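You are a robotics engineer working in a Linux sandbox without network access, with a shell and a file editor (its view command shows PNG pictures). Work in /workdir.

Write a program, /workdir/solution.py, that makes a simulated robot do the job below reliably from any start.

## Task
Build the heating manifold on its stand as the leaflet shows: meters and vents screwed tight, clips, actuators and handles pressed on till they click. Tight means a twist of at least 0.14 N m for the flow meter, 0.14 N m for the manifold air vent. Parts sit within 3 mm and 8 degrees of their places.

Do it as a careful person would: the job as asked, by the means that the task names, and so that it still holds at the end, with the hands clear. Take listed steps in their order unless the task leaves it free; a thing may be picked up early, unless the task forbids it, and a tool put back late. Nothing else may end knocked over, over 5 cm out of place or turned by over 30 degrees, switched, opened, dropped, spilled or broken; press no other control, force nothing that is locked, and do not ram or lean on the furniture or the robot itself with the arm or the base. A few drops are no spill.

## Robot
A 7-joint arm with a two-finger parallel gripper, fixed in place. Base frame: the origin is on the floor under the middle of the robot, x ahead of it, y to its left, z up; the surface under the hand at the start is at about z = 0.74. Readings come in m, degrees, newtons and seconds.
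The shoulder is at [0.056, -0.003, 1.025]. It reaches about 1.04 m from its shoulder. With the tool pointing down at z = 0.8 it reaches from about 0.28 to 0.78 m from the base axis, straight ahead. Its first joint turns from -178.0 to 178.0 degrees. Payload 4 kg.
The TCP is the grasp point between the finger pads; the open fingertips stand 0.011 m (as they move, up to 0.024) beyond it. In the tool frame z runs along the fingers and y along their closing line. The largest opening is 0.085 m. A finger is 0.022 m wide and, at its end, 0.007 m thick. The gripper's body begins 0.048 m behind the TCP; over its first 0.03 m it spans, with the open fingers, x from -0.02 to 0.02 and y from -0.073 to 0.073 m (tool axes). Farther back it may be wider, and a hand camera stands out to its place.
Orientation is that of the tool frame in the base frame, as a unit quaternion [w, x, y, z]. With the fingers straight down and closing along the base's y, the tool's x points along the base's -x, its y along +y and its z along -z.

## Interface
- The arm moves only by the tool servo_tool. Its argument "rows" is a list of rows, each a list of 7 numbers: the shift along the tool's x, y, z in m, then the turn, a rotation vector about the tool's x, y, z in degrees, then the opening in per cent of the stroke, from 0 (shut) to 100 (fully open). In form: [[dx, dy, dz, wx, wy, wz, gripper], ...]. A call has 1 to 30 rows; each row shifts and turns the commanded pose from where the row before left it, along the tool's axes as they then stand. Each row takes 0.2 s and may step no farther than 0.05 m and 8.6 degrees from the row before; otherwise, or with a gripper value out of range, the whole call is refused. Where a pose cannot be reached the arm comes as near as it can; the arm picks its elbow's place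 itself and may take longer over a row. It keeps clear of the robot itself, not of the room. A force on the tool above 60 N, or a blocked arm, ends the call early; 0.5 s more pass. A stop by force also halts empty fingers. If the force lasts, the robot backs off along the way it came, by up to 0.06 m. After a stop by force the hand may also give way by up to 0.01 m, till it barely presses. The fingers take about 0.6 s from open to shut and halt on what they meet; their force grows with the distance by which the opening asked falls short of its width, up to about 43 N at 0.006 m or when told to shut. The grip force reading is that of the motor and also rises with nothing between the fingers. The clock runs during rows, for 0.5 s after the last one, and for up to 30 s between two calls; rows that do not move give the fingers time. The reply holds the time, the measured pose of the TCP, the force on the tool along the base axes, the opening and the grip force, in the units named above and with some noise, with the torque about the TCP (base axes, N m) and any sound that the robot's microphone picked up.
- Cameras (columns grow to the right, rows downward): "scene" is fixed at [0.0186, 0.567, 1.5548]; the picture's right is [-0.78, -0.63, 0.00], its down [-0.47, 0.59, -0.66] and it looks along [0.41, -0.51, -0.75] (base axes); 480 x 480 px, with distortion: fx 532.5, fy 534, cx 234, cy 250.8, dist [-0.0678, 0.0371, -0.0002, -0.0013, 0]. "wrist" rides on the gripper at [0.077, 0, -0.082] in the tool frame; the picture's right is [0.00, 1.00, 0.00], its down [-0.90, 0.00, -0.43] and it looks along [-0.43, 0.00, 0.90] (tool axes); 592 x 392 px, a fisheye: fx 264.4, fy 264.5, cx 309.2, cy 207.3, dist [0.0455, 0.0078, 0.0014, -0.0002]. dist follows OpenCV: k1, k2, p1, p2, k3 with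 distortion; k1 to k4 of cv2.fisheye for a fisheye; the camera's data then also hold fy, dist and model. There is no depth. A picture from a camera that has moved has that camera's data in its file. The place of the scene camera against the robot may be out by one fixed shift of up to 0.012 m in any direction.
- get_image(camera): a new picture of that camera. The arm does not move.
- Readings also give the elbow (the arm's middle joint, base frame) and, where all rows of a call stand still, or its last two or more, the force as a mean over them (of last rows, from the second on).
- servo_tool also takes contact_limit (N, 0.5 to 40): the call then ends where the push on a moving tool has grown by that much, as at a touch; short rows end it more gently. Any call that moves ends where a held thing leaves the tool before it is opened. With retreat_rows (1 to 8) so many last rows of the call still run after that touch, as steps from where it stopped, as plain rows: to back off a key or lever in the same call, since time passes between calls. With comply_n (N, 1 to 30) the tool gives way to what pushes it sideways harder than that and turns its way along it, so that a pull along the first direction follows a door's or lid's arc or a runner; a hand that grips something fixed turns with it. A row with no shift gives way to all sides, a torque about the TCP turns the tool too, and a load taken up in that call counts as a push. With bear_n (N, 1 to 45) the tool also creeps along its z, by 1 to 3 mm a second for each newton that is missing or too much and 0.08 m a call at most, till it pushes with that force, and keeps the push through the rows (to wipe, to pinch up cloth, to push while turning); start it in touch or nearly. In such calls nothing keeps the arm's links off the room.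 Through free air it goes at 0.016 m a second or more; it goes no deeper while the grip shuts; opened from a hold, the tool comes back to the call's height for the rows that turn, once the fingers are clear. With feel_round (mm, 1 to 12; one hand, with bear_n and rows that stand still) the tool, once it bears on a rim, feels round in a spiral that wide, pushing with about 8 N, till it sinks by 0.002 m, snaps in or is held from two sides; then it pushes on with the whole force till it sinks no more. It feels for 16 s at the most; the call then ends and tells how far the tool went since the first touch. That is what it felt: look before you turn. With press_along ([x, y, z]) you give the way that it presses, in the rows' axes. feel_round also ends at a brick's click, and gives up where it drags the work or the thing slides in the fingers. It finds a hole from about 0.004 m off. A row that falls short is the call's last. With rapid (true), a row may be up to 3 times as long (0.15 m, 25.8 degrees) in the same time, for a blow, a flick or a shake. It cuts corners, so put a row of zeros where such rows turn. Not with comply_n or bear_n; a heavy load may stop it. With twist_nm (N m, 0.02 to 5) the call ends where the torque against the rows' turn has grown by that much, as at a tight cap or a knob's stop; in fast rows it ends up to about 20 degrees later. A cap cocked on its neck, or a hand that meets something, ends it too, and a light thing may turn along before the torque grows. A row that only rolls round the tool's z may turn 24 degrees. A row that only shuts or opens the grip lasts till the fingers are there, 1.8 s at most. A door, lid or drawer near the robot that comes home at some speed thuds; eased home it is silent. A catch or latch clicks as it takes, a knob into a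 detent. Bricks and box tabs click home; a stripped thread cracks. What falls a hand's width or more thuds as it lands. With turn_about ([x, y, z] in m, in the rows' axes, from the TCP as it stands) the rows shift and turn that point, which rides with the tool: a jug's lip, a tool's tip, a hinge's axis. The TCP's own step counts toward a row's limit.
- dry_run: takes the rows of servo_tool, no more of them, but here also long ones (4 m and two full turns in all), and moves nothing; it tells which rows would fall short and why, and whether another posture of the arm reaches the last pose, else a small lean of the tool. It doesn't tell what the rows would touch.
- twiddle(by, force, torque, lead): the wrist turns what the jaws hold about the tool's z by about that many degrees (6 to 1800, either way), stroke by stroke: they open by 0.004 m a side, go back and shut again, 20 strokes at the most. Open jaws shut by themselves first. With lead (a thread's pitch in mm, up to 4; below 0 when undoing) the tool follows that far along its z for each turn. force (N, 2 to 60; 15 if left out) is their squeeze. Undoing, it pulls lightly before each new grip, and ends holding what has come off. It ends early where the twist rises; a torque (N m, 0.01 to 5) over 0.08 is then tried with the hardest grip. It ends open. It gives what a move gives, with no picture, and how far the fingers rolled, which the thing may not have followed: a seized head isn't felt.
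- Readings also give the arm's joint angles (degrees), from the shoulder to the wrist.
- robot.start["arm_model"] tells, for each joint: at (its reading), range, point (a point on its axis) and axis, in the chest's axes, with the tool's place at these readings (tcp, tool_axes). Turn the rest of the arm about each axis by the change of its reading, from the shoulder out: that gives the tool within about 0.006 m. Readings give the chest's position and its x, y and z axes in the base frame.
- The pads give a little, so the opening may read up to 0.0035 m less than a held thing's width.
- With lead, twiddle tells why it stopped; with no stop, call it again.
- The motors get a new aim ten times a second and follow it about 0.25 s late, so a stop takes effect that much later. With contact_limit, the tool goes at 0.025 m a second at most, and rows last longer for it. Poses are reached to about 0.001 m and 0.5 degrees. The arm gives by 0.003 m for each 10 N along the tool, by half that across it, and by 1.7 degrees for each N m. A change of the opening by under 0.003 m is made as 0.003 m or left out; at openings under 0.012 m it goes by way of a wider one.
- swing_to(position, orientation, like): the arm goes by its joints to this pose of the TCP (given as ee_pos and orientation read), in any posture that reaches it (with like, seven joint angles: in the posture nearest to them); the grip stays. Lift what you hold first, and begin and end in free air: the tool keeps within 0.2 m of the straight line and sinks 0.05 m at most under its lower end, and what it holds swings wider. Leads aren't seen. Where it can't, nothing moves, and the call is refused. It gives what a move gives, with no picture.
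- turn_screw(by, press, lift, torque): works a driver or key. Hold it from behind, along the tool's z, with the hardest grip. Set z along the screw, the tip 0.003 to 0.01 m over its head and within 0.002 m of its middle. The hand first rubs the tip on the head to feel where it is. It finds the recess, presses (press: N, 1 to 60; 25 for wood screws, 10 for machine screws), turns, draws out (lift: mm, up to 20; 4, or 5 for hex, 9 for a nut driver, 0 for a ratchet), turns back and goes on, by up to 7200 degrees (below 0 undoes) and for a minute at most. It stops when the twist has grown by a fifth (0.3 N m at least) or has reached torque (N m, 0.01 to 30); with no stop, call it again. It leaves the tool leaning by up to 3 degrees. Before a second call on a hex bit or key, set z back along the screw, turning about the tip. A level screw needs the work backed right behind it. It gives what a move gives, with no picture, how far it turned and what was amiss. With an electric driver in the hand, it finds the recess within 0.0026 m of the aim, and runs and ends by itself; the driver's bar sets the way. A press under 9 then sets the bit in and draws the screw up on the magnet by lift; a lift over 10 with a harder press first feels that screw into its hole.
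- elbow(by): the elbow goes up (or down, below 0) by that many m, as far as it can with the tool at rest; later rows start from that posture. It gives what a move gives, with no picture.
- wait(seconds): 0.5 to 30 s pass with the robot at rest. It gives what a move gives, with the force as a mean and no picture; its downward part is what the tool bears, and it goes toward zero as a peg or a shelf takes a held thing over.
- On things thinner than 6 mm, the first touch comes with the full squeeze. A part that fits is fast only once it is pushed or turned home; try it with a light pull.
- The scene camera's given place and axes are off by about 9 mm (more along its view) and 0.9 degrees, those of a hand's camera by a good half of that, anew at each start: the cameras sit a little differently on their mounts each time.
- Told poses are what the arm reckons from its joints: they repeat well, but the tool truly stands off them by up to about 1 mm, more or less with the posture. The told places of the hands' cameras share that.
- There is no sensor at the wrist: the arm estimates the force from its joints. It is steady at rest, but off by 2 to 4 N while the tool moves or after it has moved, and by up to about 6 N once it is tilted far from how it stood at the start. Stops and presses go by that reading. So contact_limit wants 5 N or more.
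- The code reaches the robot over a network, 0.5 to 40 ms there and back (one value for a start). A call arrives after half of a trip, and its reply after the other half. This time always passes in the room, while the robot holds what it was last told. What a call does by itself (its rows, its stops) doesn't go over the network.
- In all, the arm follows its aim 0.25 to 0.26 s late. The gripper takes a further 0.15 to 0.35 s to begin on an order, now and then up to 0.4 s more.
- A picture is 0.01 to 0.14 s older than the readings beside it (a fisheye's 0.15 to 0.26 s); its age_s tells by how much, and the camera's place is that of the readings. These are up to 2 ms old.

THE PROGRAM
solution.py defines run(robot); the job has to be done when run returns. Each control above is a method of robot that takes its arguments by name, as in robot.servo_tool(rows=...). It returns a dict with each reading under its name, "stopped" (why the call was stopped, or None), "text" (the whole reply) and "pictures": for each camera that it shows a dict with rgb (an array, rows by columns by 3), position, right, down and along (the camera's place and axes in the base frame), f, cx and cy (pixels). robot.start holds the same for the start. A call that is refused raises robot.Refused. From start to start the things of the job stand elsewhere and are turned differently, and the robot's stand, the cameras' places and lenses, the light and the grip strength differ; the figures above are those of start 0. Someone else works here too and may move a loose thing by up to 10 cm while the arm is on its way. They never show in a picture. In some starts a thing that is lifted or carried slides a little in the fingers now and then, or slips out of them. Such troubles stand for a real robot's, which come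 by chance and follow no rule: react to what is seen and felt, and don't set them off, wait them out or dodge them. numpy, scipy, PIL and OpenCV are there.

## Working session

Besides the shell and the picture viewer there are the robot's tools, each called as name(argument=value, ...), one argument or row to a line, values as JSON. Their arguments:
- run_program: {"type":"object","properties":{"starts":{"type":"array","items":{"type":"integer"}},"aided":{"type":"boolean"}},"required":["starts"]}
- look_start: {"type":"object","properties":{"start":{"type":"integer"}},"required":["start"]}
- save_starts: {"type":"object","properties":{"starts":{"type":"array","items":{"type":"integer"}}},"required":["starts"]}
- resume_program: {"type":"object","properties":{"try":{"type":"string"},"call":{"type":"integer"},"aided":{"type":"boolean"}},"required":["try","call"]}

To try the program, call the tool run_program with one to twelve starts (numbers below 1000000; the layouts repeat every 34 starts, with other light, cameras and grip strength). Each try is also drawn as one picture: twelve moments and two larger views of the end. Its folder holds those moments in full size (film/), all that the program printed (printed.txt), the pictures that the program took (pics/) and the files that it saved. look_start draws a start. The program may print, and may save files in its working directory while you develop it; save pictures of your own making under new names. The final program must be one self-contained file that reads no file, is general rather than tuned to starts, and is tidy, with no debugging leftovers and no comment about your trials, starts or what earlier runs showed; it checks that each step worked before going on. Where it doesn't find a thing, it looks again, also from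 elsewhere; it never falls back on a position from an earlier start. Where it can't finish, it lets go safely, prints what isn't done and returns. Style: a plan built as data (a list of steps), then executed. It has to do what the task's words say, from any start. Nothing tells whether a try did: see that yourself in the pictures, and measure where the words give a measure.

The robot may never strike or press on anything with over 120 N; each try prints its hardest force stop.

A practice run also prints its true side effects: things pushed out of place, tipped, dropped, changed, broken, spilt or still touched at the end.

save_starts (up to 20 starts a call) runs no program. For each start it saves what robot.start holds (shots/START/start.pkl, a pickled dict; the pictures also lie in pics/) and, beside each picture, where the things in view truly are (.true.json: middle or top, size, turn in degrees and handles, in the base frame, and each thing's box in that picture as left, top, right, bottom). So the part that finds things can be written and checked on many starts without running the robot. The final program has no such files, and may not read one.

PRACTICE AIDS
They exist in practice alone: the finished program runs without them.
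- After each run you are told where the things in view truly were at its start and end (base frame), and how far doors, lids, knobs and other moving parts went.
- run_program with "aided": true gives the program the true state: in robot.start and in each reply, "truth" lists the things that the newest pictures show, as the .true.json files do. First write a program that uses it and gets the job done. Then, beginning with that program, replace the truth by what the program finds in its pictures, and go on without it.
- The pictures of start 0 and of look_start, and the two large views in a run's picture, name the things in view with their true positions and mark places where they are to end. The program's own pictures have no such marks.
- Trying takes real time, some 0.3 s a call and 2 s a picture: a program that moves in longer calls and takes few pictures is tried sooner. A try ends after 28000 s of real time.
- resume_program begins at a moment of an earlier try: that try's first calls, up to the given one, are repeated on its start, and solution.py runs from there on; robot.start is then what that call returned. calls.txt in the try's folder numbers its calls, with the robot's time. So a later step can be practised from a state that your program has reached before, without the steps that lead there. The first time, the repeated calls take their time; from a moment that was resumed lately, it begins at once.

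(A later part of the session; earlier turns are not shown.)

```bash
cd /workdir; cat src/f_find.py; cat dev/proxy.py; cat dev/mk.sh dev/lq.sh dev/sh.py
```

```text
# ---------------------------------------------------------------- finding things by their colours

GONE, SURE, PLAIN = 0.2, 0.42, 0.7


def tones(rgb, bare):
    """Chroma and log lightness of each pixel against the bench around it; a mask tells where the bench may be bare."""
    small = cv2.resize(rgb, None, fx=0.25, fy=0.25, interpolation=cv2.INTER_AREA)
    light = np.log(small.mean(-1) + 6)
    bare = bare[2::4, 2::4]
    plain = bare if bare.sum() > 200 else small.mean(-1) > 25
    grey = np.median(small[plain], 0)
    for limit in (0.06, 0.03):
        tint = np.linalg.norm(chroma(small * grey.mean() / grey), axis=-1)
        plain = plain & (tint <= max(limit, np.percentile(tint[plain], 20)))
        grey = np.median(small[plain], 0)
    v, u = (np.indices(light.shape) - np.reshape(light.shape, (2, 1, 1)) / 2) / len(light)
    terms, level = np.stack([u * 0 + 1, u, v, u * u, u * v, v * v], -1), np.log(grey.mean() + 6)
    for spread in (0.25, 0.2, 0.15):
        A = (terms * (plain * np.exp(-0.5 * ((light - level) / spread) ** 2))[..., None]).reshape(-1, 6).T
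        level = terms @ np.linalg.solve(A @ terms.reshape(-1, 6) + np.diag([1e-6] + [5] * 5), A @ light.ravel())
    for spread in (0.12, 0.1):
        weight = bare * (tint < 0.03) * np.exp(-0.5 * ((light - level) / spread) ** 2)
        total, mass = (cv2.GaussianBlur(a, (0, 0), 7) for a in (weight * (light - level), weight))
        level = level + total / (mass + 0.1)
    level = cv2.resize(np.float32(level), rgb.shape[1::-1])
    rgb = cv2.GaussianBlur(rgb, (0, 0), 0.6)
    balanced, glare = rgb * (grey.mean() / grey), 0.25 * ramp(rgb.mean(-1), 205, 250)
    balanced += ramp(rgb, 232, 250) * (balanced.max(-1, keepdims=True) - balanced)
    return chroma(balanced * (110 / np.exp(level))[..., None]), np.log(balanced.mean(-1) + 6) - level + glare


def likenesses(colour, light):
    """Each pixel's number in a palette, and the log likelihood of each entry of the palette for each material.

    Vague is as good as the best material, the floor nearly as good as the best dull one."""
    steps = np.array([0.003, 0.003, 0.05])
    cells = np.round(np.dstack([colour, light]) / steps).reshape(-1, 3)
    _, first, numbers = np.unique(cells @ (1e6, 1e3, 1), return_index=True, return_inverse=True)
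    palette, found = cells[first] * steps, []
    for a, b, lightness, *spread in MATERIAL_LOOKS[:VAGUE]:
        along, off = unit((a, b)) if abs(a) > 0.1 else unit((1, 0.5)), palette - (a, b, lightness)
        d2 = ((np.c_[off[:, :2] @ along, off[:, :2] @ (-along[1], along[0]), off[:, 2]] / spread) ** 2).sum(1)
        found.append(np.log((1 + d2 / 5) ** -4 / np.prod(spread) + 8))
    found[0] = np.logaddexp(found[0], found[MATERIAL_INDEX["shade"]] - 1)
    found += [np.max(found, 0), np.max(found[:MATERIAL_INDEX["brass"]], 0) - 1]
    return numbers.astype(np.min_scalar_type(len(palette))), np.float32(found)


def grain(colour, light):
    """How plainly an edge runs through each pixel, as a complex number whose angle is twice that of the edge."""
    layers = np.float32(np.dstack([light, colour * 3]))
    slope = (cv2.Sobel(layers, -1, 0, 1) - 1j * cv2.Sobel(layers, -1, 1, 0)) / 8
    doubled = (slope ** 2).sum(-1) / ((np.abs(slope) ** 2).sum(-1) + 0.06 ** 2)
    doubled = np.dstack([doubled.real, doubled.imag])
    return np.int8(60 * (cv2.GaussianBlur(doubled, (0, 0), 0.6) + cv2.GaussianBlur(doubled, (0, 0), 2.5))).reshape(-1, 2)


class Study:
    """A view, with the likeness of each pixel to each material and with what the known things account for."""

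    def __init__(self, view, bodies, stand=None):
        rows, columns = view.rgb.shape[:2]
        pixels = np.stack(np.meshgrid(np.arange(0.5, columns, 2), np.arange(0.5, rows, 2)), -1).reshape(-1, 2)
        self.view, self.rays, self.usable = view, np.float32(view.rays(pixels)), view.shows(pixels)
        self.layers, self.reach = {}, None
        self.bench = np.float32(BENCH - view.eye[2]) / self.rays[:, 2].clip(None, -0.2)
        self.on_bench = self.rays[:, 2] < -0.2
        if stand is not None:
            self.on_bench &= BENCH_TOP.outside(apply(inverse(stand), view.eye + self.rays * self.bench[:, None])) < 0
        looks = tones(np.float32(view.rgb), self.picture(self.usable & (self.render(bodies)[1] == 0)))
        (self.entry, self.likeness), self.grain = likenesses(*looks), grain(*looks)

    def picture(self, values):
        """A picture of full size from one value per ray."""
        return values.reshape(len(self.view.rgb) // 2, -1).repeat(2, 0).repeat(2, 1)

    def render(self, bodies):
        """The depth and the material that the bodies, the hand and the bench give to each ray."""
        depth, material = self.bench.copy(), np.where(self.on_bench, 0, FLOOR)
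        for shape, T in hiding(bodies)(self.view):
            if (shape, T.tobytes()) not in self.layers:
                d, m, _, which = first_hits(self.view, self.rays, [(shape, T)])
                k = np.nonzero(which == 0)[0]
                self.layers[shape, T.tobytes()] = np.int32(k), np.float32(d[k]), np.uint8(m[k])
            k, d, m = self.layers[shape, T.tobytes()]
            nearer = d < depth[k]
            depth[k[nearer]], material[k[nearer]] = d[nearer], m[nearer]
        return depth, material

    def expecting(self, bodies):
        """This study, with the bodies as the known things."""
        depth, material = self.render(bodies)
        reach = (depth + 6 * MM) ** 2 * self.usable
        if not np.array_equal(reach, self.reach):
            self.reach, self.known = reach, np.zeros(len(self.entry), np.float32)
            for m in np.unique(material):
                there = cv2.dilate(self.picture(np.uint8(material == m)), np.ones((3, 3))).ravel()
                np.maximum(self.known, self.likeness[m].take(self.entry) * there, out=self.known)
        return self

    def locate(self, points):
        """The pixel of each point, exactly and by its number, and whether nothing known hides the point."""
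        (rows, columns, _), pixels, to = self.view.rgb.shape, self.view.project(points), points - np.float32(self.view.eye)
        x, y = (np.int32(pixels[..., k] + 0.5).clip(0, size - 1) for k, size in enumerate((columns, rows)))
        return pixels, y * columns + x, np.einsum("...k,...k", to, to) < self.reach.take(y // 2 * (columns // 2) + x // 2)

    def like(self, material, numbers):
        return self.likeness.take(np.int32(material) * self.likeness.shape[1] + self.entry.take(numbers))

    def grain_at(self, numbers):
        return (self.grain.take(numbers, 0) / np.float32(60)).view(np.complex64)[..., 0]

    def gain(self, points, material):
        """How much better than the known things a material at each point accounts for its pixel, and if it shows."""
        _, numbers, shown = self.locate(points)
        return (self.like(material, numbers) - self.known.take(numbers)).clip(-3, 3) * shown, shown

    def edges_along(self, points, directions):
        pixels, numbers, shown = self.locate(points)
        way = (self.view.project(points + directions * MM) - pixels) @ [1, 1j]
        return (self.grain_at(numbers) * way.conj() ** 2).real / (np.abs(way) ** 2 + 0.02) * shown

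    def clarity(self, points):
        """How well points are seen from here: 1 at an easy distance and angle, falling to 0."""
        to = self.view.eye - points
        distance = np.linalg.norm(to, axis=-1)
        return np.minimum(0.35 / distance, 1) ** 2 * ramp(to[..., 2] / distance, 0.25, 0.6) * self.locate(points)[2]


def evidence(shape, poses, studies):
    """For each pose, the gain summed over all that shows of the shape, and the share of the shape that shows."""
    points, normals, material = shape.facets
    R = np.float32(poses[:, :3, :3])
    placed = points @ R.swapaxes(1, 2) + np.float32(poses[:, None, :3, 3])
    total, seen = np.zeros(len(poses)), np.zeros(len(poses))
    for study in studies:
        toward = np.float32(unit(study.view.eye - placed.mean(1)))
        facing = np.maximum(np.einsum("nk,nkj->nj", toward, R) @ normals.T, 0)
        gain, shown = study.gain(placed, material)
        total, seen = total + (gain * facing).sum(1), seen + (shown * facing).sum(1)
    return total, seen


def edge_evidence(shape, poses, studies):
    """For each pose, how well the pictures' edges run along those of the shape."""
    points, directions, sides, sharp = shape.ridges
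    R, origins, total = np.float32(poses[:, :3, :3]), np.float32(poses[:, :3, 3]), 0
    for study in studies:
        toward = np.einsum("nk,nkj->nj", np.float32(study.view.eye) - origins, R) - np.float32(shape.centre)
        one, other = toward @ sides[:, 0].T > 0, toward @ sides[:, 1].T > 0
        drawn = (one != other) + np.float32(0.4) * (one & other & sharp)
        n, k = np.nonzero(drawn)
        turned = [np.einsum("nij,nj->ni", R[n], a[k]) for a in (points, directions)]
        total = total + np.bincount(n, study.edges_along(turned[0] + origins[n], turned[1]) * drawn[n, k], len(R)) / drawn.sum(1).mean()
    return total


def clearest(studies, shape, centre, most):
    probes = centre + np.array([(0, 0, 1), (1, 0, 0.5), (-1, 0, 0.5), (0, 1, 0.5), (0, -1, 0.5)]) * min(shape.radius, 0.1) * [0.6, 0.6, 0.3]
    clarity = np.array([study.clarity(probes).mean() for study in studies])
    return [studies[i] for i in np.argsort(-clarity)[:most] if clarity[i] > 0.2 * clarity.max()]


def likely_places(kind, studies, grid):
    """Points of a grid on the bench at which the kind's colours show and are not accounted for, the likeliest first."""
    shape = kind.shape
    points = np.float32(grid + Z * apply(kind.resting(kind.rests[0], (0, 0, 0)), shape.facets[0])[:, 2].mean())
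    materials, total, mass = [MATERIAL_INDEX[name] for name in kind.colours], 0, 0.3
    for study in studies:
        clarity, numbers = study.clarity(points)[..., None], study.locate(points)[1][..., None]
        own = study.like(materials, numbers)
        plain = ramp(own - study.like(VAGUE, numbers), -1.5, -0.5) * ramp(own - study.known.take(numbers), 0.3, 2)
        total, mass = total + clarity * plain * (0.1 + np.abs(study.grain_at(numbers))), mass + clarity
    cell = np.linalg.norm(grid[0, 1] - grid[0, 0])
    heat = np.atleast_3d(cv2.GaussianBlur(np.float32(total / mass), (0, 0), shape.radius / 2.5 / cell)).prod(-1) ** (1 / len(materials))
    while heat.max() > 0.004:
        place = grid[np.unravel_index(heat.argmax(), heat.shape)]
        yield place
        heat[np.linalg.norm(grid - place, axis=-1) < min(shape.radius * 1.2, 0.07)] = 0


def dropped(shape, poses, ground):
    """The poses, let down or lifted till the shape rests on the ground."""
    points = shape.skin(max(6, round(shape.radius / 8 / MM))) @ poses[:, :3, :3].swapaxes(1, 2) + poses[:, None, :3, 3]
    poses = poses.copy()
    poses[:, 2, 3] -= (points[..., 2] - ground.under(points)).min(1)
    return poses


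def search(kind, place, studies, ground):
    """The pose near a place that best fits the colours and edges in the pictures."""
    rng, shape = np.random.default_rng(0), kind.shape
    extent = np.maximum(np.ptp(shape.corners, axis=0) / 2, max(0.015, shape.radius / 4))

    def shaken(poses, count, way, yaw, tilt):
        poses = poses.repeat(count, 0)
        keep = (np.arange(len(poses)) % count > 0)[:, None]
        R = Rotation.from_rotvec(keep * rng.normal(0, (tilt, tilt, yaw), (len(poses), 3)), degrees=True).as_matrix()
        centres = np.einsum("nij,nj->ni", poses[:, :3, :3], shape.centre + keep * rng.normal(0, way * extent, (len(poses), 3)))
        centres += poses[:, :3, 3]
        poses[:, :3, :3] = R @ poses[:, :3, :3]
        poses[:, :3, 3] = centres - poses[:, :3, :3] @ shape.centre
        return dropped(shape, poses, ground)

    starts = np.array([kind.resting(rest, place, yaw) for rest in kind.rests for yaw in range(0, 360, 15)])
    count = 2000 // len(starts)
    poses = shaken(starts, count, 0.45, 5, 0)
    for keep, scale in ((24, 1), (16, 0.7), (10, 0.5), (6, 0.3), (3, 0.15), (1, 0)):
        score = (evidence(shape, poses, studies)[0] + 3 * edge_evidence(shape, poses, studies)).reshape(-1, count)
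        best = np.argsort(-score.max(1))[:keep]
        poses, count = poses[best * count + score[best].argmax(1)], 400 // keep
        if scale:
            poses = shaken(poses, count, 0.22 * scale, 8 * scale, 4 * scale * bool(kind.grips))
    return poses[0]


def hiding(bodies):
    """What may hide a thing in a view: the given bodies and the hand."""
    return lambda view: [*bodies, *((shape, view.tool) for shape in hand_in_view(round(view.width / MM)))]


def respun(kind, T, like):
    """The same pose of a round part, but named so that it is not spun against another."""
    return T @ turn(Z, heading(T[:3, :3].T @ like[:3, 0])) if kind.spins > 2 else T


def judged(kind, T, studies):
    """A thing in that pose, with how well colours and edges bear it out (about 1 if they do) and how much of it shows."""
    (colours,), (seen,) = evidence(kind.shape, T[None], studies)
    colours, edges = colours / (seen + 0.25), np.max(edge_evidence(kind.shape, T[None], studies), initial=0) / (seen + 0.25)
    if "black" in kind.colours:             # black in the light looks like a shadow, but for its sharp edges
        colours, edges = colours + 1.5, min(edges, 0.85) ** 3
    if kind in (METER, VENT) and T[2, 2] > 0.98:            # upright, they turn their sides from the light
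        colours += 0.7
    return Thing(kind, T, float(max(colours, 0) * edges / kind.plain), float(seen))


def at_rest(kind, T):
    """The nearest pose in which a thing rests on the bare bench, and how far off that is (about 1: as far as a fit errs)."""
    T = levelled(kind, T)
    rest = min(kind.rests, key=lambda rest: angle(T[2, :3], rest[2, :3]))
    lift = apply(T, kind.shape.corners)[:, 2].min() - BENCH
    level = kind.resting(rest, np.r_[apply(T, kind.shape.centre)[:2], BENCH], heading(T[:3, :3] @ rest[0, :3]))
    return level, max(lift / (2.5 * MM), angle(T[2, :3], rest[2, :3]) / (3 if kind is METER else 5))


def refined(kind, T, studies, bodies):
    """The thing near a pose, fitted to the edges in the clearest of the studies."""
    near = clearest(studies, kind.shape, apply(T, kind.shape.centre), 5)
    views, others, level, off, support = [study.view for study in near], hiding(bodies), T, 0, 0
    if kind.grips and len(near) > 1:
        free, support = fit(kind.shape, T, views, (3, 3, 1.5, 2, 2, 5), others)
        T = respun(kind, free, T)
        level, off = at_rest(kind, T) if kind in SMALL_PARTS else (T, np.inf)
    if near and off < 3:
        offsets = [0 * X] + [way * 4 * MM for way in (X, -X, Y, -Y) if kind is CLIP or len(near) == 1 and kind in SMALL_PARTS]
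        fits = [fit(kind.shape, pose(offset) @ level, views, (3, 3, 0, 0, 0, 5), others, (6, 3) if level is T else (5, 3))
                for offset in offsets]
        best = max(fits, key=lambda result: result[1] + 0.03 * (result is fits[0]))
        if off < 1 or best[1] > 0.9 * support:
            T = respun(kind, best[0], level)
    return judged(kind, T, near)


def either_way(kind, T, studies, bodies):
    """As refined; but a bar looks much the same end for end and in the other colour, so it is tried in these ways, too."""
    thing = refined(kind, T, studies, bodies)
    near = clearest(studies, kind.shape, thing.centre, 5)
    if kind not in BARS.values() or len(near) < 2:
        return thing
    if kind is not max(BARS.values(), key=lambda bar: evidence(bar.shape, thing.T[None], near)[0][0]):
        return Thing(kind, T, 0, thing.seen)
    return max(thing, refined(kind, thing.T @ turn(Z, 180), studies, bodies), key=lambda bar: fit(
        BAR_ENDS, bar.T, [study.view for study in near], (0.5,) * 6, hiding([*bodies, bar.body]), (3,))[1])


def find(kind, count, studies, grid, ground, bodies, sockets=()):
    """What may be things of a kind that the known bodies do not account for, the surest first; also those in sockets."""
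    studies = [study.expecting(bodies) for study in studies]
    found = [refined(kind, T, studies, bodies) for T in sockets]
    for tried, place in enumerate(itertools.islice(likely_places(kind, studies, grid), count + 10) if studies else ()):
        good = [thing for thing in found if thing.sure > SURE]
        if len(good) >= count and tried > count + 1:
            break
        near = clearest(studies, kind.shape, place, 3)
        if near and not any(kind.shape.outside(apply(inverse(thing.T), place + Z * 0.01)) < 0.012 for thing in good):
            new = either_way(kind, search(kind, place, near, ground), studies, bodies)
            if not any(new.sure <= thing.sure and overlap(new, thing) for thing in found):
                found = [thing for thing in found if not overlap(new, thing)] + [new]
    return sorted(found, key=lambda thing: -thing.sure)


def overlap(one, other):
    inside = other.kind.shape.outside(apply(inverse(other.T) @ one.T, one.kind.shape.facets[0])) < 2 * MM
    return inside.mean() > 0.2 or np.linalg.norm(one.centre - other.centre) < 0.012

import pickle
STD=('time_s','ee_pos','orientation','contact_force','moment','gripper_width','gripper_force','joint angles','elbow','chest position','chest axes','mean force',"joints allow a turn about the tool's z of",'stops so far','truth')
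LOG=open('log.txt','w')
import time
T0=time.time()
def log(*a): print(*a,*(['wall %d cpu %d'%(time.time()-T0,time.process_time())] if str(a[0]) in('DONE','LEAF','CALIB') else []),file=LOG,flush=True)
KEEP=open('keep.pkl','wb'); NPIC=[0]
def keep(*a): pickle.dump((NPIC[0]-1,)+a,KEEP); KEEP.flush()
class Proxy:
    def __init__(s,robot): s.r=robot; s.start=robot.start; s.Refused=robot.Refused; s.n=0; s.last=robot.start; s.D=[]; s.f=open('pics.pkl','wb')
    def __getattr__(s,name):
        def call(**kw):
            import sys
            f=sys._getframe(1); names=[]
            while f and len(names)<5:
                if f.f_code.co_name not in ('rows','call','<lambda>','<genexpr>'): names.append(f.f_code.co_name)
                f=f.f_back
            who='<'.join(n for n in names[:3])
            try: r=getattr(s.r,name)(**kw)
            except s.Refused as e: log('REFUSED',name,who,e,s.last['joint angles'],s.last['ee_pos'],{k:np.round(v,3).tolist() for k,v in kw.items() if k!='rows'}); raise
            s.n+=1
            if name=='get_image':
                pickle.dump(dict(tag=who,pic=r['pictures'][kw['camera']],p=np.array(s.last['ee_pos']),w=s.last['gripper_width'],n=s.n,truth=r.get('truth')),s.f); s.f.flush(); s.D.append(0); NPIC[0]+=1
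                log(s.n,'PIC',len(s.D)-1,who); return r
            s.last=r
            ex=[l for l in r['text'].split('\n') if l.split(':')[0] not in STD]
            if name!='wait' or ex: log(s.n,name[:5],who,r['time_s'],np.round(np.array(r['ee_pos'])*1000,1),'F',r['contact_force'],*(['q',np.int32(np.round(r['joint angles'])).tolist()] if name=='swing_to' else []),'w',r['gripper_width'],r['gripper_force'],*['%s=%s'%x for x in kw.items() if x[0] in('bear_n','feel_round','by')],*[e.replace('the force on the tool changed by as much as was asked','TOUCH').split('; the commanded pose now')[0][:330] for e in ex])
            return r
        return call

RESUME=('',-1)
def resumed(job):
    if not RESUME[0]: return False
    import glob
    f=open(sorted(glob.glob('/workdir/runs/'+RESUME[0]+'*'))[0]+'/keep.pkl','rb')
    while True:
        rec=pickle.load(f)
        if rec[1]=='scene' and len(rec[4])==RESUME[1]: break
    kinds=[STAND,LEAFLET_ROOM,*BARS.values(),*FITTINGS,*SMALL_PARTS]; sc=job.scene; sc.unknown=[]; sc.mount=rec[3]
    sc.things=[Thing(min([k for k in kinds if k.name==n],key=lambda k:abs(k.shape.radius-r)),T,loose=l) for n,r,T,l in rec[2]]; sc.stand=sc.things[0]; sc.unknown=[(BEYOND_BENCH,sc.stand.T)]
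    job.done={STEPS[i]:sc.things[j] for i,j in rec[4].items()}; job.arm.robot.n=rec[5]
    return True

_build=Job.build
def build(job):
    if resumed(job):
        job.scene.survey=lambda:None
        if RESUME[1]>1: job.scene.measure_manifold=lambda:None
    _build(job)
Job.build=build
#!/bin/bash
# mk.sh [devfile] | mk.sh RUNPREFIX NDONE
cd /workdir
if [ -n "$2" ]; then cat src/[a-z]_*.py dev/proxy.py > solution.py; echo "RESUME=('$1',$2)" >> solution.py
else cat src/[a-z]_*.py dev/proxy.py ${1:+dev/$1.py} > solution.py; fi
(cd tmp; python3 -c "import sys; sys.path.insert(0,'..'); import solution")
#!/bin/bash
# short log: lq.sh [runprefix] [extra grep -v args]
R=$(ls -d /workdir/runs/${1}* | head -1); shift
grep -v -e " swing " -e " servo " -e " wait " -e "PIC" -e "recheck [^*]*$" -e "^  room " -e " twidd " "$@" $R/log.txt | cut -c1-170
import pickle,sys,glob
sys.path.insert(0,'/workdir')
from dev.tools import sheet
def load(run):
    D=[]; f=open(run+'/pics.pkl','rb')
    while True:
        try: D.append(pickle.load(f))
        except Exception: return D
if __name__=='__main__':
    a=sys.argv[1:]; run=sorted(glob.glob('/workdir/runs/*'))[-1]
    if a and '_' in a[0]: run=sorted(glob.glob('/workdir/runs/'+a.pop(0)+'*'))[0]
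    full=a and a[0]=='f' and a.pop(0)
    D=load(run); k=[int(x) for x in a] or range(len(D))
    sheet([D[i]['pic']['rgb'] if full else D[i]['pic']['rgb'][60:380,130:490] for i in k],3 if full else 4,labels=['%d %s'%(i,D[i]['tag'][5:]) for i in k],scale=0.9 if full else 1)
```

```bash
cd /workdir; ls runs | tail -40; dev/lq.sh 040_start60 | tail -60 | cut -c1-220
```

```text
035_start23
035_start24
035_start25
036_start26
036_start27
036_start28
036_start29
036_start30
036_start31
036_start32
036_start33
037_start23
037_start30
038_start15
038_start16
038_start21
038_start30
038_start32
038_start4
038_start6
038_start7
038_start8
039_start37
039_start42
039_start44
039_start45
039_start46
039_start47
039_start48
039_start51
039_start52
040_start53
040_start54
040_start56
040_start57
040_start58
040_start59
040_start60
040_start61
040_start62
  recheck saddle clip * 1.72 1.71 [-0.   0.2 -0. ]
PUSH saddle clip [ 565. -578.  758.] [-35.  20.  -0.] 35
  recheck saddle clip * 0.02 1.7 [ 2.7 -1.3 -0. ]
  FIND saddle clip 1 [(1.88, 546, -573, 758)]
  recheck saddle clip * 2.03 1.5 [ 0.2  0.1 -0. ]
  recheck saddle clip * 1.94 1.5 [-0.1  0.1  0. ]
PUSH saddle clip [ 546. -573.  758.] [-0. 40. -0.] 35
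  recheck saddle clip * 0.0 1.63 [-1.5 -0.5  4.8]
  FIND saddle clip 1 [(1.54, 547, -562, 758)]
  recheck saddle clip * 1.57 1.6 [-0.1  0.1 -0. ]
  recheck saddle clip * 1.72 1.6 [ 0.2 -0.3 -0. ]
ASIDE saddle clip [ 547. -562.  758.] [555. 340. 776.]
  hover saddle clip 1.38 0.91 [-0.3  0.4 -0. ] 0.1
  inhand saddle clip 297 0.54
  set saddle clip True [-0.5 -0.  -0.1] [-0.8 -0.6  1.2] heard: snap
  recheck saddle clip * 1.23 1.75 [-0.1  0.   0. ]
MOVE saddle clip False cost 3.4 lean 34 55 w 0.051000000000000004 [554. 340. 758.] [539. 389. 748.]
  hover saddle clip 1.62 0.75 [ 0.   0.1 -0. ] 0.8
  inhand saddle clip 346 0.54
  set saddle clip True [0.6 0.4 0. ] [-2.3  0.   1. ] heard: snap
MOVE saddle clip False cost 3.5 lean 34 55 w 0.051000000000000004 [555. 380. 748.] [555. 380. 740.]
  hover saddle clip 0.38 0.85 [-0.2 -0.  -0. ] 0.1
  inhand saddle clip 51 0.48
  set saddle clip True [ 0.3 -0.1 -0.4] [-2.3 -0.7  1.1] heard: snap
MOVE saddle clip True cost 1.2 lean 0 0 w 0.051000000000000004 [555. 380. 758.] [ 520. -188.  851.]
  hover saddle clip 1.14 0.83 [-1.1  0.8 -0. ] 0.3
SETBACK the held thing left the tool; the commanded pose is now the measured one 
  FIND lock ring 1 [(0.93, 772, 125, 748)]
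  FIND saddle clip 1 [(1.12, 687, 113, 748), (0.16, 573, 125, 759)]
  searched saddle clip [[-213.0, 212.0, 8.0, 90]]
  recheck saddle clip * 0.87 1.29 [-0.2 -0.8  0. ]
  recheck flow meter * 1.07 1.93 [-0.1  0.1  0. ]
ASIDE flow meter [636. 181. 751.] [607. 236. 755.]
  hover flow meter 1.29 1.09 [-0.3  0.2 -0. ] 0.1
  inhand flow meter 357 0.58
  set flow meter True [ 0.3  0.1 -0. ] [-1.2 -0.7  1.1] heard: snapheard: thud
  recheck saddle clip * 0.95 1.35 [0.6 0.4 2.9]
  recheck lock ring * 1.32 2.02 [-0.4 -0.  -0. ]
ASIDE lock ring [772. 124. 747.] [595. 300. 740.]
  hover lock ring 0.83 1.12 [-0.1  0.1 -0. ] 0.0
  inhand lock ring 76 0.79
  set lock ring True [ 0.4 -0.  -0. ] [-2.2 -0.2  1.3] heard: snapheard: thud
  recheck saddle clip * 0.81 1.07 [-0.7 -0.  -2.9]
SETBACK no saddle clip can be picked up 
  recheck saddle clip * 0.99 1.06 [ 0.  -0.2  0. ]
SETBACK no saddle clip can be picked up 
  recheck saddle clip * 0.82 1.13 [-0.1  0.1 -0. ]
SETBACK no saddle clip can be picked up 
  recheck saddle clip * 0.83 1.07 [-0.1 -0.   0. ]
SETBACK no saddle clip can be picked up 
  recheck saddle clip * 0.62 1.13 [-0.3  0.1 -0. ]
SETBACK no saddle clip can be picked up 
  recheck saddle clip * 0.88 1.07 [ 0.3 -0.2  0. ]
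SETBACK no saddle clip can be picked up 
  recheck saddle clip * 0.6 1.13 [-0.2  0.1 -0. ]
SETBACK no saddle clip can be picked up 
  recheck saddle clip * 0.78 1.07 [ 0.4 -0.   0. ]
SETBACK no saddle clip can be picked up 
  recheck saddle clip * 0.59 1.15 [-0.1  0.1 -0. ]
SETBACK no saddle clip can be picked up 
```

```bash
cd /workdir; grep -n "left the tool" -B22 -A6 runs/040_start60/log.txt | cut -c1-260 | head -70; echo; grep -n "left the tool\|thud" -B14 -A3 runs/040_start61/log.txt | cut -c1-260 | head -50
```

```text
542-486 servo order<move<rise 782.4 [520.4 -11.7 970.7] F [-2.0, -1.1, 0.5] w 0.0 32.6
543-488 PIC 82 view<mount<attempt
544-DONE saddle clip 4 resume 487 wall 704 cpu 76
545-489 swing swing<travel<look_at 787.0 [ 637.3 -476.2  840.2] F [-0.6, -1.1, 0.4] q [-38, 58, 1, 52, 2, 52, -52] w 0.0 32.4
546-491 PIC 83 view<look_at<look_round
547-492 swing swing<travel<look_at 791.5 [ 625.8 -459.2  822.4] F [-1.4, 0.3, 1.0] q [-25, 59, 2, 62, 41, 49, -29] w 0.0 32.0
548-494 PIC 84 view<look_at<look_round
549-  recheck saddle clip * 0.96 1.56 [-0.6  0.1  0. ]
550-  recheck red handle  0.83 1.01 [-1.   0.1 -0. ]
551-MOVE saddle clip False cost 6.0 lean 39 50 w 0.051000000000000004 [ 659. -538.  748.] [ 435. -500.  740.]
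552-495 swing swing<travel<reach_round 800.2 [ 662.9 -523.1  814.4] F [-2.0, -0.4, 1.5] q [-27, 80, -3, 18, 43, 75, 95] w 0.0 31.8
553-496 servo order<hold<jaws 801.8 [ 662.2 -523.4  814.5] F [-1.7, -1.2, 0.9] w 0.0633 0.0
554-498 PIC 85 view<reach_round<pick
555-  hover saddle clip 0.45 0.85 [ 0.4 -0.1 -0. ] 0.3
556-499 servo order<move<settle 804.2 [ 662.9 -523.   794.9] F [-1.3, -0.7, 0.3] w 0.0633 0.0
557-500 servo order<move<lower 807.1 [ 662.5 -522.7  763.7] F [-3.3, 0.5, 1.3] w 0.0633 0.1
558-501 servo order<hold<reach_round 808.0 [ 662.7 -522.8  764.2] F [-3.3, 0.4, 1.3] w 0.0633 0.0
559-502 servo order<hold<jaws 809.5 [ 662.8 -522.8  764.6] F [-3.4, 0.5, 1.4] w 0.0508 18.6
560-503 servo order<hold<grip 810.4 [ 662.8 -522.8  764.6] F [-3.3, 0.4, 1.3] w 0.0508 19.2
561-505 PIC 86 view<pick<shift_thing
562-506 servo order<move<pick 812.9 [ 662.5 -522.7  779.5] F [-1.7, -0.4, 0.5] w 0.0508 19.0
563-507 servo order<move<rise 814.2 [ 662.3 -522.9  819.4] F [-2.8, -0.5, 0.9] w 0.0508 19.0
564:508 swing swing<travel<carry 819.8 [ 567.7 -517.1  821.4] F [-0.8, 0.1, 0.5] q [-31, 74, -1, 31, 40, 80, 0] w 0.0475 0.1 stopped: the held thing left the tool; the commanded pose is now the measured one
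565:SETBACK the held thing left the tool; the commanded pose is now the measured one 
566-509 servo order<hold<jaws 820.7 [ 567.8 -517.   821.5] F [-0.7, -0.1, 0.5] w 0.0475 0.1
567-510 servo order<hold<grip 821.6 [ 567.8 -517.   821.4] F [-0.7, 0.0, 0.6] w 0.0475 0.1
568-511 servo order<hold<jaws 823.1 [ 567.8 -517.   821.4] F [-0.7, -0.1, 0.6] w 0.0 31.9
569-512 servo order<hold<grip 824.0 [ 567.8 -517.   821.4] F [-0.7, -0.1, 0.5] w 0.0 32.5
570-513 swing swing<travel<look_at 826.3 [ 554.6 -441.9  897.1] F [-0.9, -0.5, 0.7] q [-35, 48, 1, 64, 16, 59, -32] w 0.0 32.7
571-515 PIC 87 view<look_at<look_round
--
917-  set saddle clip True [ 0.3 -0.1 -0.4] [-2.3 -0.7  1.1] heard: snap
918-867 servo order<hold<jaws 1402.3 [539.3 389.2 766. ] F [-2.3, -0.8, 0.7] w 0.0605 0.1
919-868 servo order<hold<let_go 1403.2 [539.3 389.2 766.1] F [-2.3, -0.8, 0.7] w 0.0605 0.0
920-869 servo order<move<rise 1405.1 [538.  389.3 826.5] F [-1.5, -0.7, 0.2] w 0.0605 0.1
921-MOVE saddle clip True cost 1.2 lean 0 0 w 0.051000000000000004 [555. 380. 758.] [ 520. -188.  851.]
922-870 swing swing<travel<reach_round 1412.2 [534.3 343.8 839.5] F [-1.3, -0.3, 1.0] q [50, 54, 0, 68, 31, 69, -8] w 0.0605 0.0
923-871 swing swing<travel<reach_round 1418.9 [554.2 380.3 832.1] F [-1.3, 0.0, 1.9] q [38, 54, 0, 61, 0, 65, 112] w 0.0605 0.1
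924-872 servo order<hold<jaws 1420.3 [554.3 380.2 832.2] F [-1.5, 0.0, 1.9] w 0.0633 0.2
925-874 PIC 156 view<reach_round<pick
926-  hover saddle clip 1.14 0.83 [-1.1  0.8 -0. ] 0.3
927-875 servo order<move<settle 1422.8 [553.2 380.7 812. ] F [-1.2, 0.0, 1.7] w 0.0633 0.1
928-876 servo order<move<settle 1423.7 [553.2 380.7 812.2] F [-1.1, 0.0, 1.6] w 0.0633 0.0
929-877 servo order<move<settle 1424.6 [553.3 381.3 810.7] F [-1.5, 0.0, 0.7] w 0.0633 0.0
930-878 servo order<move<settle 1425.5 [553.8 381.5 812.5] F [-2.0, 0.3, 1.0] w 0.0633 0.0
931-879 servo order<move<settle 1426.4 [553.3 381.2 811.3] F [-1.6, 0.5, 0.7] w 0.0633 0.0
932-880 servo order<move<lower 1429.3 [553.5 380.8 781.6] F [-1.2, -0.6, 0.8] w 0.0633 0.1
933-881 servo order<hold<reach_round 1430.2 [553.7 380.9 782.1] F [-1.2, -0.6, 0.9] w 0.0633 0.0
934-882 servo order<hold<jaws 1431.7 [553.7 381.  782.1] F [-1.2, -0.4, 0.9] w 0.0512 18.9
935-883 servo order<hold<grip 1432.6 [553.7 380.9 782.1] F [-1.2, -0.3, 0.9] w 0.0512 18.8
936-885 PIC 157 view<pick<set_on
937-886 servo order<move<pick 1435.2 [553.2 381.4 797.2] F [-1.6, -0.6, 0.4] w 0.0512 19.1
938-887 servo order<move<rise 1436.5 [553.  381.3 837.4] F [-0.8, 0.4, -0.4] w 0.0512 18.9
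939:888 swing swing<travel<carry 1438.5 [622.8 163.8 893.7] F [2.7, -8.5, 2.6] q [18, 44, 2, 68, -1, 67, 112] w 0.0475 0.0 heard: thud stopped: the held thing left the tool; the commanded pose is now the measured one
940:SETBACK the held thing left the tool; the commanded pose is now the measured one 
941-889 servo order<hold<jaws 1439.4 [620.7 173.6 892.4] F [-0.6, 0.0, 1.1] w 0.0475 0.1
942-890 servo order<hold<grip 1440.3 [620.6 173.8 892.2] F [-0.6, -0.1, 1.1] w 0.0475 0.1
943-891 servo order<hold<jaws 1442.0 [620.6 173.7 892.2] F [-0.6, 0.0, 1.1] w 0.0 28.6
944-892 servo order<hold<grip 1442.9 [620.6 173.7 892.2] F [-0.6, 0.0, 1.1] w 0.0 28.7
945-893 swing swing<travel<look_at 1444.1 [633.3 150.9 913.5] F [-1.4, 0.7, 0.2] q [14, 45, -2, 64, 1, 71, 105] w 0.0 28.2
946-895 PIC 158 view<look_at<look_round

224-  recheck red handle * 1.38 2.25 [ 0.2  0.3 -0. ]
225-ASIDE red handle [703. 322. 748.] [649.  51. 748.]
226-200 swing swing<travel<reach_round 406.9 [701.4 326.2 812.9] F [0.4, -0.9, 0.7] q [25, 75, 4, 18, -9, 88, -88] w 0.0 39.3
227-201 servo order<hold<jaws 408.4 [701.3 326.3 812.9] F [0.4, -0.9, 0.7] w 0.0624 0.1
228-203 PIC 42 view<reach_round<pick
229-  hover red handle 1.18 1.15 [-0.3  0.7 -0. ] 0.0
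230-204 servo order<move<settle 411.0 [700.4 326.6 792.9] F [-1.7, -1.1, 1.0] w 0.0624 0.0
231-205 servo order<move<lower 413.9 [700.4 327.2 763.1] F [0.8, -0.1, 0.8] w 0.0624 0.0
232-206 servo order<hold<reach_round 414.9 [700.4 327.2 763.1] F [0.8, -0.1, 0.7] w 0.0624 0.1
233-207 servo order<hold<jaws 416.4 [700.5 327.2 763.1] F [0.9, -0.1, 0.8] w 0.0499 19.2
234-208 servo order<hold<grip 417.4 [700.4 327.2 763.1] F [0.8, -0.1, 0.9] w 0.0499 18.6
235-210 PIC 43 view<pick<shift_thing
236-211 servo order<move<pick 420.2 [700.7 327.1 777.8] F [-0.1, -0.5, 0.0] w 0.0499 18.5
237-212 servo order<move<rise 421.5 [700.4 326.9 817.8] F [-0.5, -0.3, 0.7] w 0.0499 18.3
238:213 swing swing<travel<carry 422.8 [707.3 305.4 820.2] F [1.5, -1.9, -0.4] q [23, 72, 1, 22, -6, 86, -91] w 0.0473 0.1 stopped: the held thing left the tool; the commanded pose is now the measured one
239:SETBACK the held thing left the tool; the commanded pose is now the measured one 
240-214 servo order<hold<jaws 423.8 [706.7 307.  821. ] F [0.1, -1.0, -0.4] w 0.0473 0.1
241-215 servo order<hold<grip 424.7 [706.7 307.  820.9] F [0.1, -1.0, -0.5] w 0.0473 0.1
242-216 servo order<hold<jaws 426.2 [706.7 307.  821. ] F [0.0, -1.0, -0.5] w 0.0 40.0
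--
585-  hover saddle clip 0.84 0.85 [-0.  -0.1 -0. ] 0.2
586-517 servo order<move<settle 916.4 [115.6 541.3 811.2] F [-0.5, -1.2, 0.0] w 0.0631 0.0
587-518 servo order<move<settle 917.3 [115.6 541.6 811.5] F [-0.5, -1.2, 0.1] w 0.0631 0.1
588-519 servo order<move<settle 918.3 [116.6 540.8 812.8] F [-0.7, -0.8, 0.6] w 0.0631 0.0
589-520 servo order<move<settle 919.2 [115.7 541.6 811.6] F [-0.5, -1.1, 0.7] w 0.0631 0.1
590-521 servo order<move<settle 920.1 [116.7 540.9 811.7] F [0.5, -0.3, 0.9] w 0.0631 0.1
591-522 servo order<move<settle 921.1 [115.1 540.4 811.8] F [-0.7, -0.1, 0.4] w 0.0631 0.0
592-523 servo order<move<lower 924.0 [115.2 540.6 781.6] F [-0.4, -0.9, 1.3] w 0.0631 0.1
593-524 servo order<hold<reach_round 925.0 [115.3 540.8 782. ] F [-0.4, -0.9, 1.3] w 0.0631 0.0
594-525 servo order<hold<jaws 926.5 [115.3 540.8 782.1] F [-0.5, -0.9, 1.1] w 0.0509 20.1
595-526 servo order<hold<grip 927.5 [115.3 540.8 782.1] F [-0.4, -0.9, 1.1] w 0.0509 20.0
596-528 PIC 91 view<pick<set_on
597-529 servo order<move<pick 930.1 [115.6 540.9 797.3] F [-0.3, -0.7, 0.0] w 0.0509 20.0
598-530 servo order<move<rise 931.5 [115.3 540.9 837.5] F [-0.9, -1.5, 1.4] w 0.0509 20.4
599:531 swing swing<travel<carry 932.8 [175.9 533.3 852.1] F [6.5, -2.7, 2.2] q [76, 42, -3, 81, 3, 56, 67] w 0.0487 1.2 stopped: the held thing left the tool; the commanded pose is now the measured one
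600:SETBACK the held thing left the tool; the commanded pose is now the measured one 
601-532 servo order<hold<jaws 933.7 [166.6 534.6 850.8] F [-1.7, -2.0, 0.6] w 0.0487 0.0
602-533 servo order<hold<grip 934.6 [166.5 534.6 850.9] F [-1.6, -2.1, 0.7] w 0.0487 0.1
603-534 servo order<hold<jaws 936.2 [166.5 534.7 850.9] F [-1.7, -2.1, 0.7] w 0.0 37.9
--
1950-1768 PIC 252 view<reach_round<pick
1951-  hover actuator 1.16 0.87 [0.4 0.1 0. ] 0.2
1952-1769 servo order<move<settle 3312.1 [459.2 274.4 801.6] F [-0.8, -1.6, -0.4] w 0.0619 0.1
1953-1770 servo order<move<settle 3313.1 [459.3 274.6 801.7] F [-0.8, -1.5, -0.4] w 0.0619 0.0
1954-1771 servo order<move<settle 3314.0 [459.2 274.6 801.8] F [-0.8, -1.5, -0.4] w 0.0619 0.1
1955-1772 servo order<move<settle 3315.0 [459.6 275.6 802.9] F [-0.6, -1.5, -0.2] w 0.0619 0.2
1956-1773 servo order<move<settle 3315.9 [459.  274.5 801.9] F [-0.9, -1.5, -0.8] w 0.0619 0.1
1957-1774 servo order<move<settle 3316.8 [459.1 274.6 802. ] F [-0.9, -1.4, -0.8] w 0.0619 0.0
1958-1775 servo order<move<lower 3319.8 [459.2 275.4 771.6] F [-0.7, -1.4, 0.7] w 0.0619 0.2
1959-1776 servo order<hold<reach_round 3320.7 [459.3 275.6 772. ] F [-0.7, -1.4, 0.8] w 0.0619 0.0
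```

```bash
cd /workdir; cat dev/slip2.py; for p in 038 039 040; do ./py -m dev.slip2 $p; done 2>&1 | cut -c1-200 | head -90
```

```text
from dev.off import *
import re
for r in sorted(sum([glob.glob('/workdir/runs/'+p+'*') for p in sys.argv[1:]],[])):
    try: Ls=open(r+'/log.txt').read().split('\n')
    except Exception: continue
    if not any(l.startswith('SETBACK') and ('slipped' in l or 'left the tool' in l) for l in Ls): continue
    D=load(r); pic=0; mv=''; hist=[]
    for l in Ls:
        m=re.match(r'\d+ PIC (\d+)',l)
        if m: pic=int(m[1])
        if re.match(r'\d+ (swing|servo|wait) ',l): hist.append(l)
        m=re.match(r'(MOVE|ASIDE) (\w+ ?[a-z]*) (True|False)?',l)
        if m: mv=l; name=m[2].strip().split()[-1]
        if l.startswith('SETBACK') and ('slipped' in l or 'left the tool' in l):
            print(r.split('/')[-1],mv[:75])
            for h in hist[-2:]: print('     ',re.sub(r'F \[[^\]]*\]|q \[[^\]]*\]','',h)[:140])
            get=lambda i:[tuple(np.int32(np.round(np.array(x['centre'])*1000)).tolist())+(x.get('tilt'),) for x in (D[i]['truth'] or []) if name in x['name']]
            b=sum([get(i) for i in range(max(pic-25,0),pic+1)],[])
            for i in range(pic+1,min(pic+30,len(D))):
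                a=[x for x in get(i) if not any(np.abs(np.subtract(x[:3],y[:3])).max()<3 for y in b)]
                if a: print('      landed',a,i-pic); break
038_start15 MOVE flow bar True cost 0.3 lean 0 0 w 0.032 [286. 492. 782.] [520. 300. 86
      180 servo order<move<rise 322.8 [285.9 496.8 852.9]  w 0.0319 42.4
      181 swing swing<travel<carry 325.3 [ 517.9  317.3 1012.1]   w 0.0 34.6 stopped: the held thing left the tool; the commanded pose is now the 
      landed [(676, 344, 767, 110)] 1
038_start16 MOVE flow meter False cost 1.1 lean 1 1 w 0.014400000000000001 [523. 327. 7
      797 servo order<hold<jaws 1321.8 [531.7 325.5 821. ]  w 0.0 32.3
      798 servo order<hold<grip 1322.8 [531.7 325.5 821. ]  w 0.0 32.3
      landed [(529, 273, 751, 97)] 1
038_start16 MOVE actuator False cost 1.8 lean 44 45 w 0.04 [412. -50. 760.] [ 525. -140
      1296 swing swing<swing<travel 2526.0 [ 476.5 -112.4  908.6]   w 0.0399 16.5
      1297 swing swing<swing<travel 2530.2 [ 516.4 -145.8  832.5]   w 0.0367 0.1 stopped: the held thing left the tool; the commanded pose is now 
      landed [(452, -163, 760, 90)] 1
038_start32 MOVE red handle True cost 0.4 lean 0 0 w 0.05 [ 444. -290.  750.] [570.  82
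      707 servo order<move<travel 1115.8 [ 445.4 -290.2  899.5]  w 0.0496 17.4
      708 swing swing<travel<carry 1117.8 [ 544.7 -135.7  951.7]   w 0.0464 0.0 heard: thud stopped: the held thing left the tool; the commanded p
038_start32 MOVE flow meter True cost 6.2 lean 41 54 w 0.014400000000000001 [405. 430. 
      1105 servo order<move<rise 1927.2 [428.3 429.8 822.3]  w 0.014 18.4
      1106 swing swing<travel<carry 1929.1 [468.5 390.4 845.6]   w 0.0116 0.1 stopped: the held thing left the tool; the commanded pose is now the
      landed [(524, 414, 751, 97)] 1
038_start32 MOVE air vent True cost 1.6 lean 34 55 w 0.028399999999999998 [485. 190. 75
      1374 servo order<move<travel 2411.4 [389.5 140.1 941.9]  w 0.0284 18.8
      1375 swing swing<travel<carry 2414.1 [429.3  76.9 944. ]   w 0.0252 0.1 heard: thud stopped: the held thing left the tool; the commanded pos
      landed [(570, -177, 940, 0)] 18
038_start6 MOVE saddle clip False cost 4.1 lean 39 50 w 0.051000000000000004 [ 445. -4
      615 servo order<move<rise 966.2 [ 458.3 -411.7  818.8]  w 0.0508 17.9
      616 swing swing<swing<travel 968.7 [ 464.1 -415.4  815.5]   w 0.0479 0.0 stopped: the held thing left the tool; the commanded pose is now th
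      landed [(434, -445, 748, 90)] 1
038_start6 MOVE flow meter False cost 1.0 lean 1 1 w 0.014400000000000001 [652. 275. 7
      1024 servo order<hold<jaws 1661.3 [651.1 283.9 820.5]  w 0.0 37.0
      1025 servo order<hold<grip 1662.2 [651.1 283.9 820.5]  w 0.0 36.8
      landed [(651, 295, 751, 97)] 1
038_start7 MOVE flow bar True cost 1.0 lean 0 0 w 0.032 [450.  79. 785.] [570.  50. 86
      199 swing swing<travel<carry 354.8 [570.1  62.6 973.9]   w 0.0 36.2
      200 servo order<move<travel 356.1 [570.2  62.6 933.8]  w 0.0 36.5
      landed [(570, 57, 913, 0)] 11
038_start7 MOVE return bar True cost 1.3 lean 0 0 w 0.032 [ 335. -138.  783.] [480.  5
      292 servo order<move<lower 495.9 [480.5  62.6 859.6]  w 0.0 37.3 stopped in row 7: the held thing left the tool; the commanded pose is now t
      293 servo order<hold<lower_to 497.0 [480.5  62.5 859.6]  w 0.0 37.8
      landed [(480, 57, 802, 0)] 1
038_start7 MOVE actuator False cost 0.6 lean 5 5 w 0.04 [ 658. -333.  760.] [ 512. -24
      1553 servo order<move<rise 2869.7 [ 658.7 -338.   824.7]  w 0.0399 17.3
      1554 swing swing<travel<carry 2871.7 [ 592.  -309.1  812.4]   w 0.0369 0.0 stopped: the held thing left the tool; the commanded pose is now 
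      landed [(607, -350, 760, 90)] 1
038_start8 MOVE saddle clip False cost 2.8 lean 25 25 w 0.051000000000000004 [777. 386
      476 swing swing<travel<carry 794.4 [ 538.2 -263.7 1038.7]   w 0.0508 16.8
      477 servo order<move<travel 797.2 [ 538.2 -263.9  817.9]  w 0.0464 0.1 heard: thud stopped in row 13: the held thing left the tool; the comm
      landed [(526, -265, 748, 90)] 1
039_start37 MOVE lock ring True cost 1.9 lean 0 0 w 0.025 [486. 190. 747.] [571. -49. 9
      1009 servo order<hold<jaws 1837.8 [570.8 -44.  986. ]  w 0.0 38.0
      1010 servo order<hold<grip 1838.8 [570.8 -44.  986. ]  w 0.0 37.8
      landed [(517, 223, 747, 180)] 10
039_start42 MOVE saddle clip False cost 0.7 lean 0 0 w 0.051000000000000004 [ 544. -260
      454 servo order<move<rise 772.2 [ 552.1 -265.2  818.6]  w 0.0508 20.1
      455 swing swing<travel<carry 774.7 [ 549.2 -267.9  798.1]   w 0.0472 0.1 stopped: the held thing left the tool; the commanded pose is now th
      landed [(545, -260, 793, 0)] 7
039_start42 MOVE blue handle True cost 0.4 lean 0 0 w 0.05 [ 624. -140.  750.] [580. 23
      801 servo order<hold<jaws 1312.7 [580.5 232.8 882.9]  w 0.0 33.2
      802 servo order<hold<grip 1313.6 [580.5 232.8 882.9]  w 0.0 33.2
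039_start42 MOVE flow meter True cost 2.1 lean 51 44 w 0.014400000000000001 [ 465. -339
      1167 servo order<hold<jaws 2067.4 [ 454.9 -354.8  822.2]  w 0.0 33.1
      1168 servo order<hold<grip 2068.3 [ 454.9 -354.8  822.2]  w 0.0 32.0
      landed [(438, -420, 751, 97)] 1
039_start48 MOVE saddle clip False cost 1.7 lean 5 5 w 0.051000000000000004 [702. 284. 
      372 servo order<hold<jaws 598.2 [699.9 292.5 818.1]  w 0.0 38.9
      373 servo order<hold<grip 599.1 [699.9 292.5 818.1]  w 0.0 38.6
      landed [(708, 273, 748, 90)] 1
039_start48 MOVE air vent False cost 1.5 lean 25 25 w 0.028399999999999998 [787. 295. 7
      1092 swing swing<travel<carry 1923.4 [644.3 265.6 821.8]   w 0.0289 18.3
      1093 swing swing<travel<carry 1924.8 [632.6 263.4 819.2]   w 0.0247 0.0 stopped: the held thing left the tool; the commanded pose is now the
      landed [(626, 235, 754, 90)] 1
039_start48 MOVE air vent True cost 3.6 lean 37 54 w 0.028399999999999998 [477. 253. 75
      1179 servo order<move<rise 2053.4 [465.7 253.1 826.4]  w 0.0289 19.3
      1180 swing swing<travel<carry 2054.9 [460.3 267.4 827.4]   w 0.0252 0.1 stopped: the held thing left the tool; the commanded pose is now the
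      landed [(523, 253, 755, 90)] 1
039_start52 MOVE flow meter True cost 3.0 lean 41 54 w 0.014400000000000001 [366. 360. 
      902 servo order<move<rise 1531.6 [366.5 381.  822.6]  w 0.0141 14.5
      903 swing swing<travel<carry 1533.1 [399.5 336.7 843.7]   w 0.0112 0.0 stopped: the held thing left the tool; the commanded pose is now the 
      landed [(438, 392, 752, 99)] 1
040_start53 MOVE flow meter True cost 3.3 lean 41 55 w 0.014400000000000001 [ 367. -439
      959 servo order<move<rise 1661.0 [ 365.7 -421.9  824.5]  w 0.014 18.9
      960 swing swing<swing<swing 1663.0 [ 468.  -396.3  829.5]   w 0.0108 0.1 stopped: the held thing left the tool; the commanded pose is now th
      landed [(541, -322, 751, 97)] 1
040_start53 MOVE actuator False cost 1.7 lean 39 50 w 0.04 [ 425. -346.  760.] [ 444. -
      1440 servo order<move<rise 2669.1 [ 429.4 -335.3  822.3]  w 0.04 16.7
      1441 swing swing<swing<travel 2670.7 [ 432.6 -342.4  823.4]   w 0.0364 0.1 stopped: the held thing left the tool; the commanded pose is now 
      landed [(384, -117, 760, 90)] 1
040_start53 MOVE actuator True cost 0.8 lean 0 0 w 0.04 [ 484. -239.  765.] [480. -49. 
      1577 servo order<move<rise 2886.9 [ 483.9 -239.7  835.6]  w 0.0396 16.2
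      1578 servo order<move<travel 2887.9 [ 483.9 -239.5  874.7]  w 0.0368 0.0 stopped in row 3: the held thing left the tool; the commanded pose 
      landed [(513, -270, 760, 90)] 1
```

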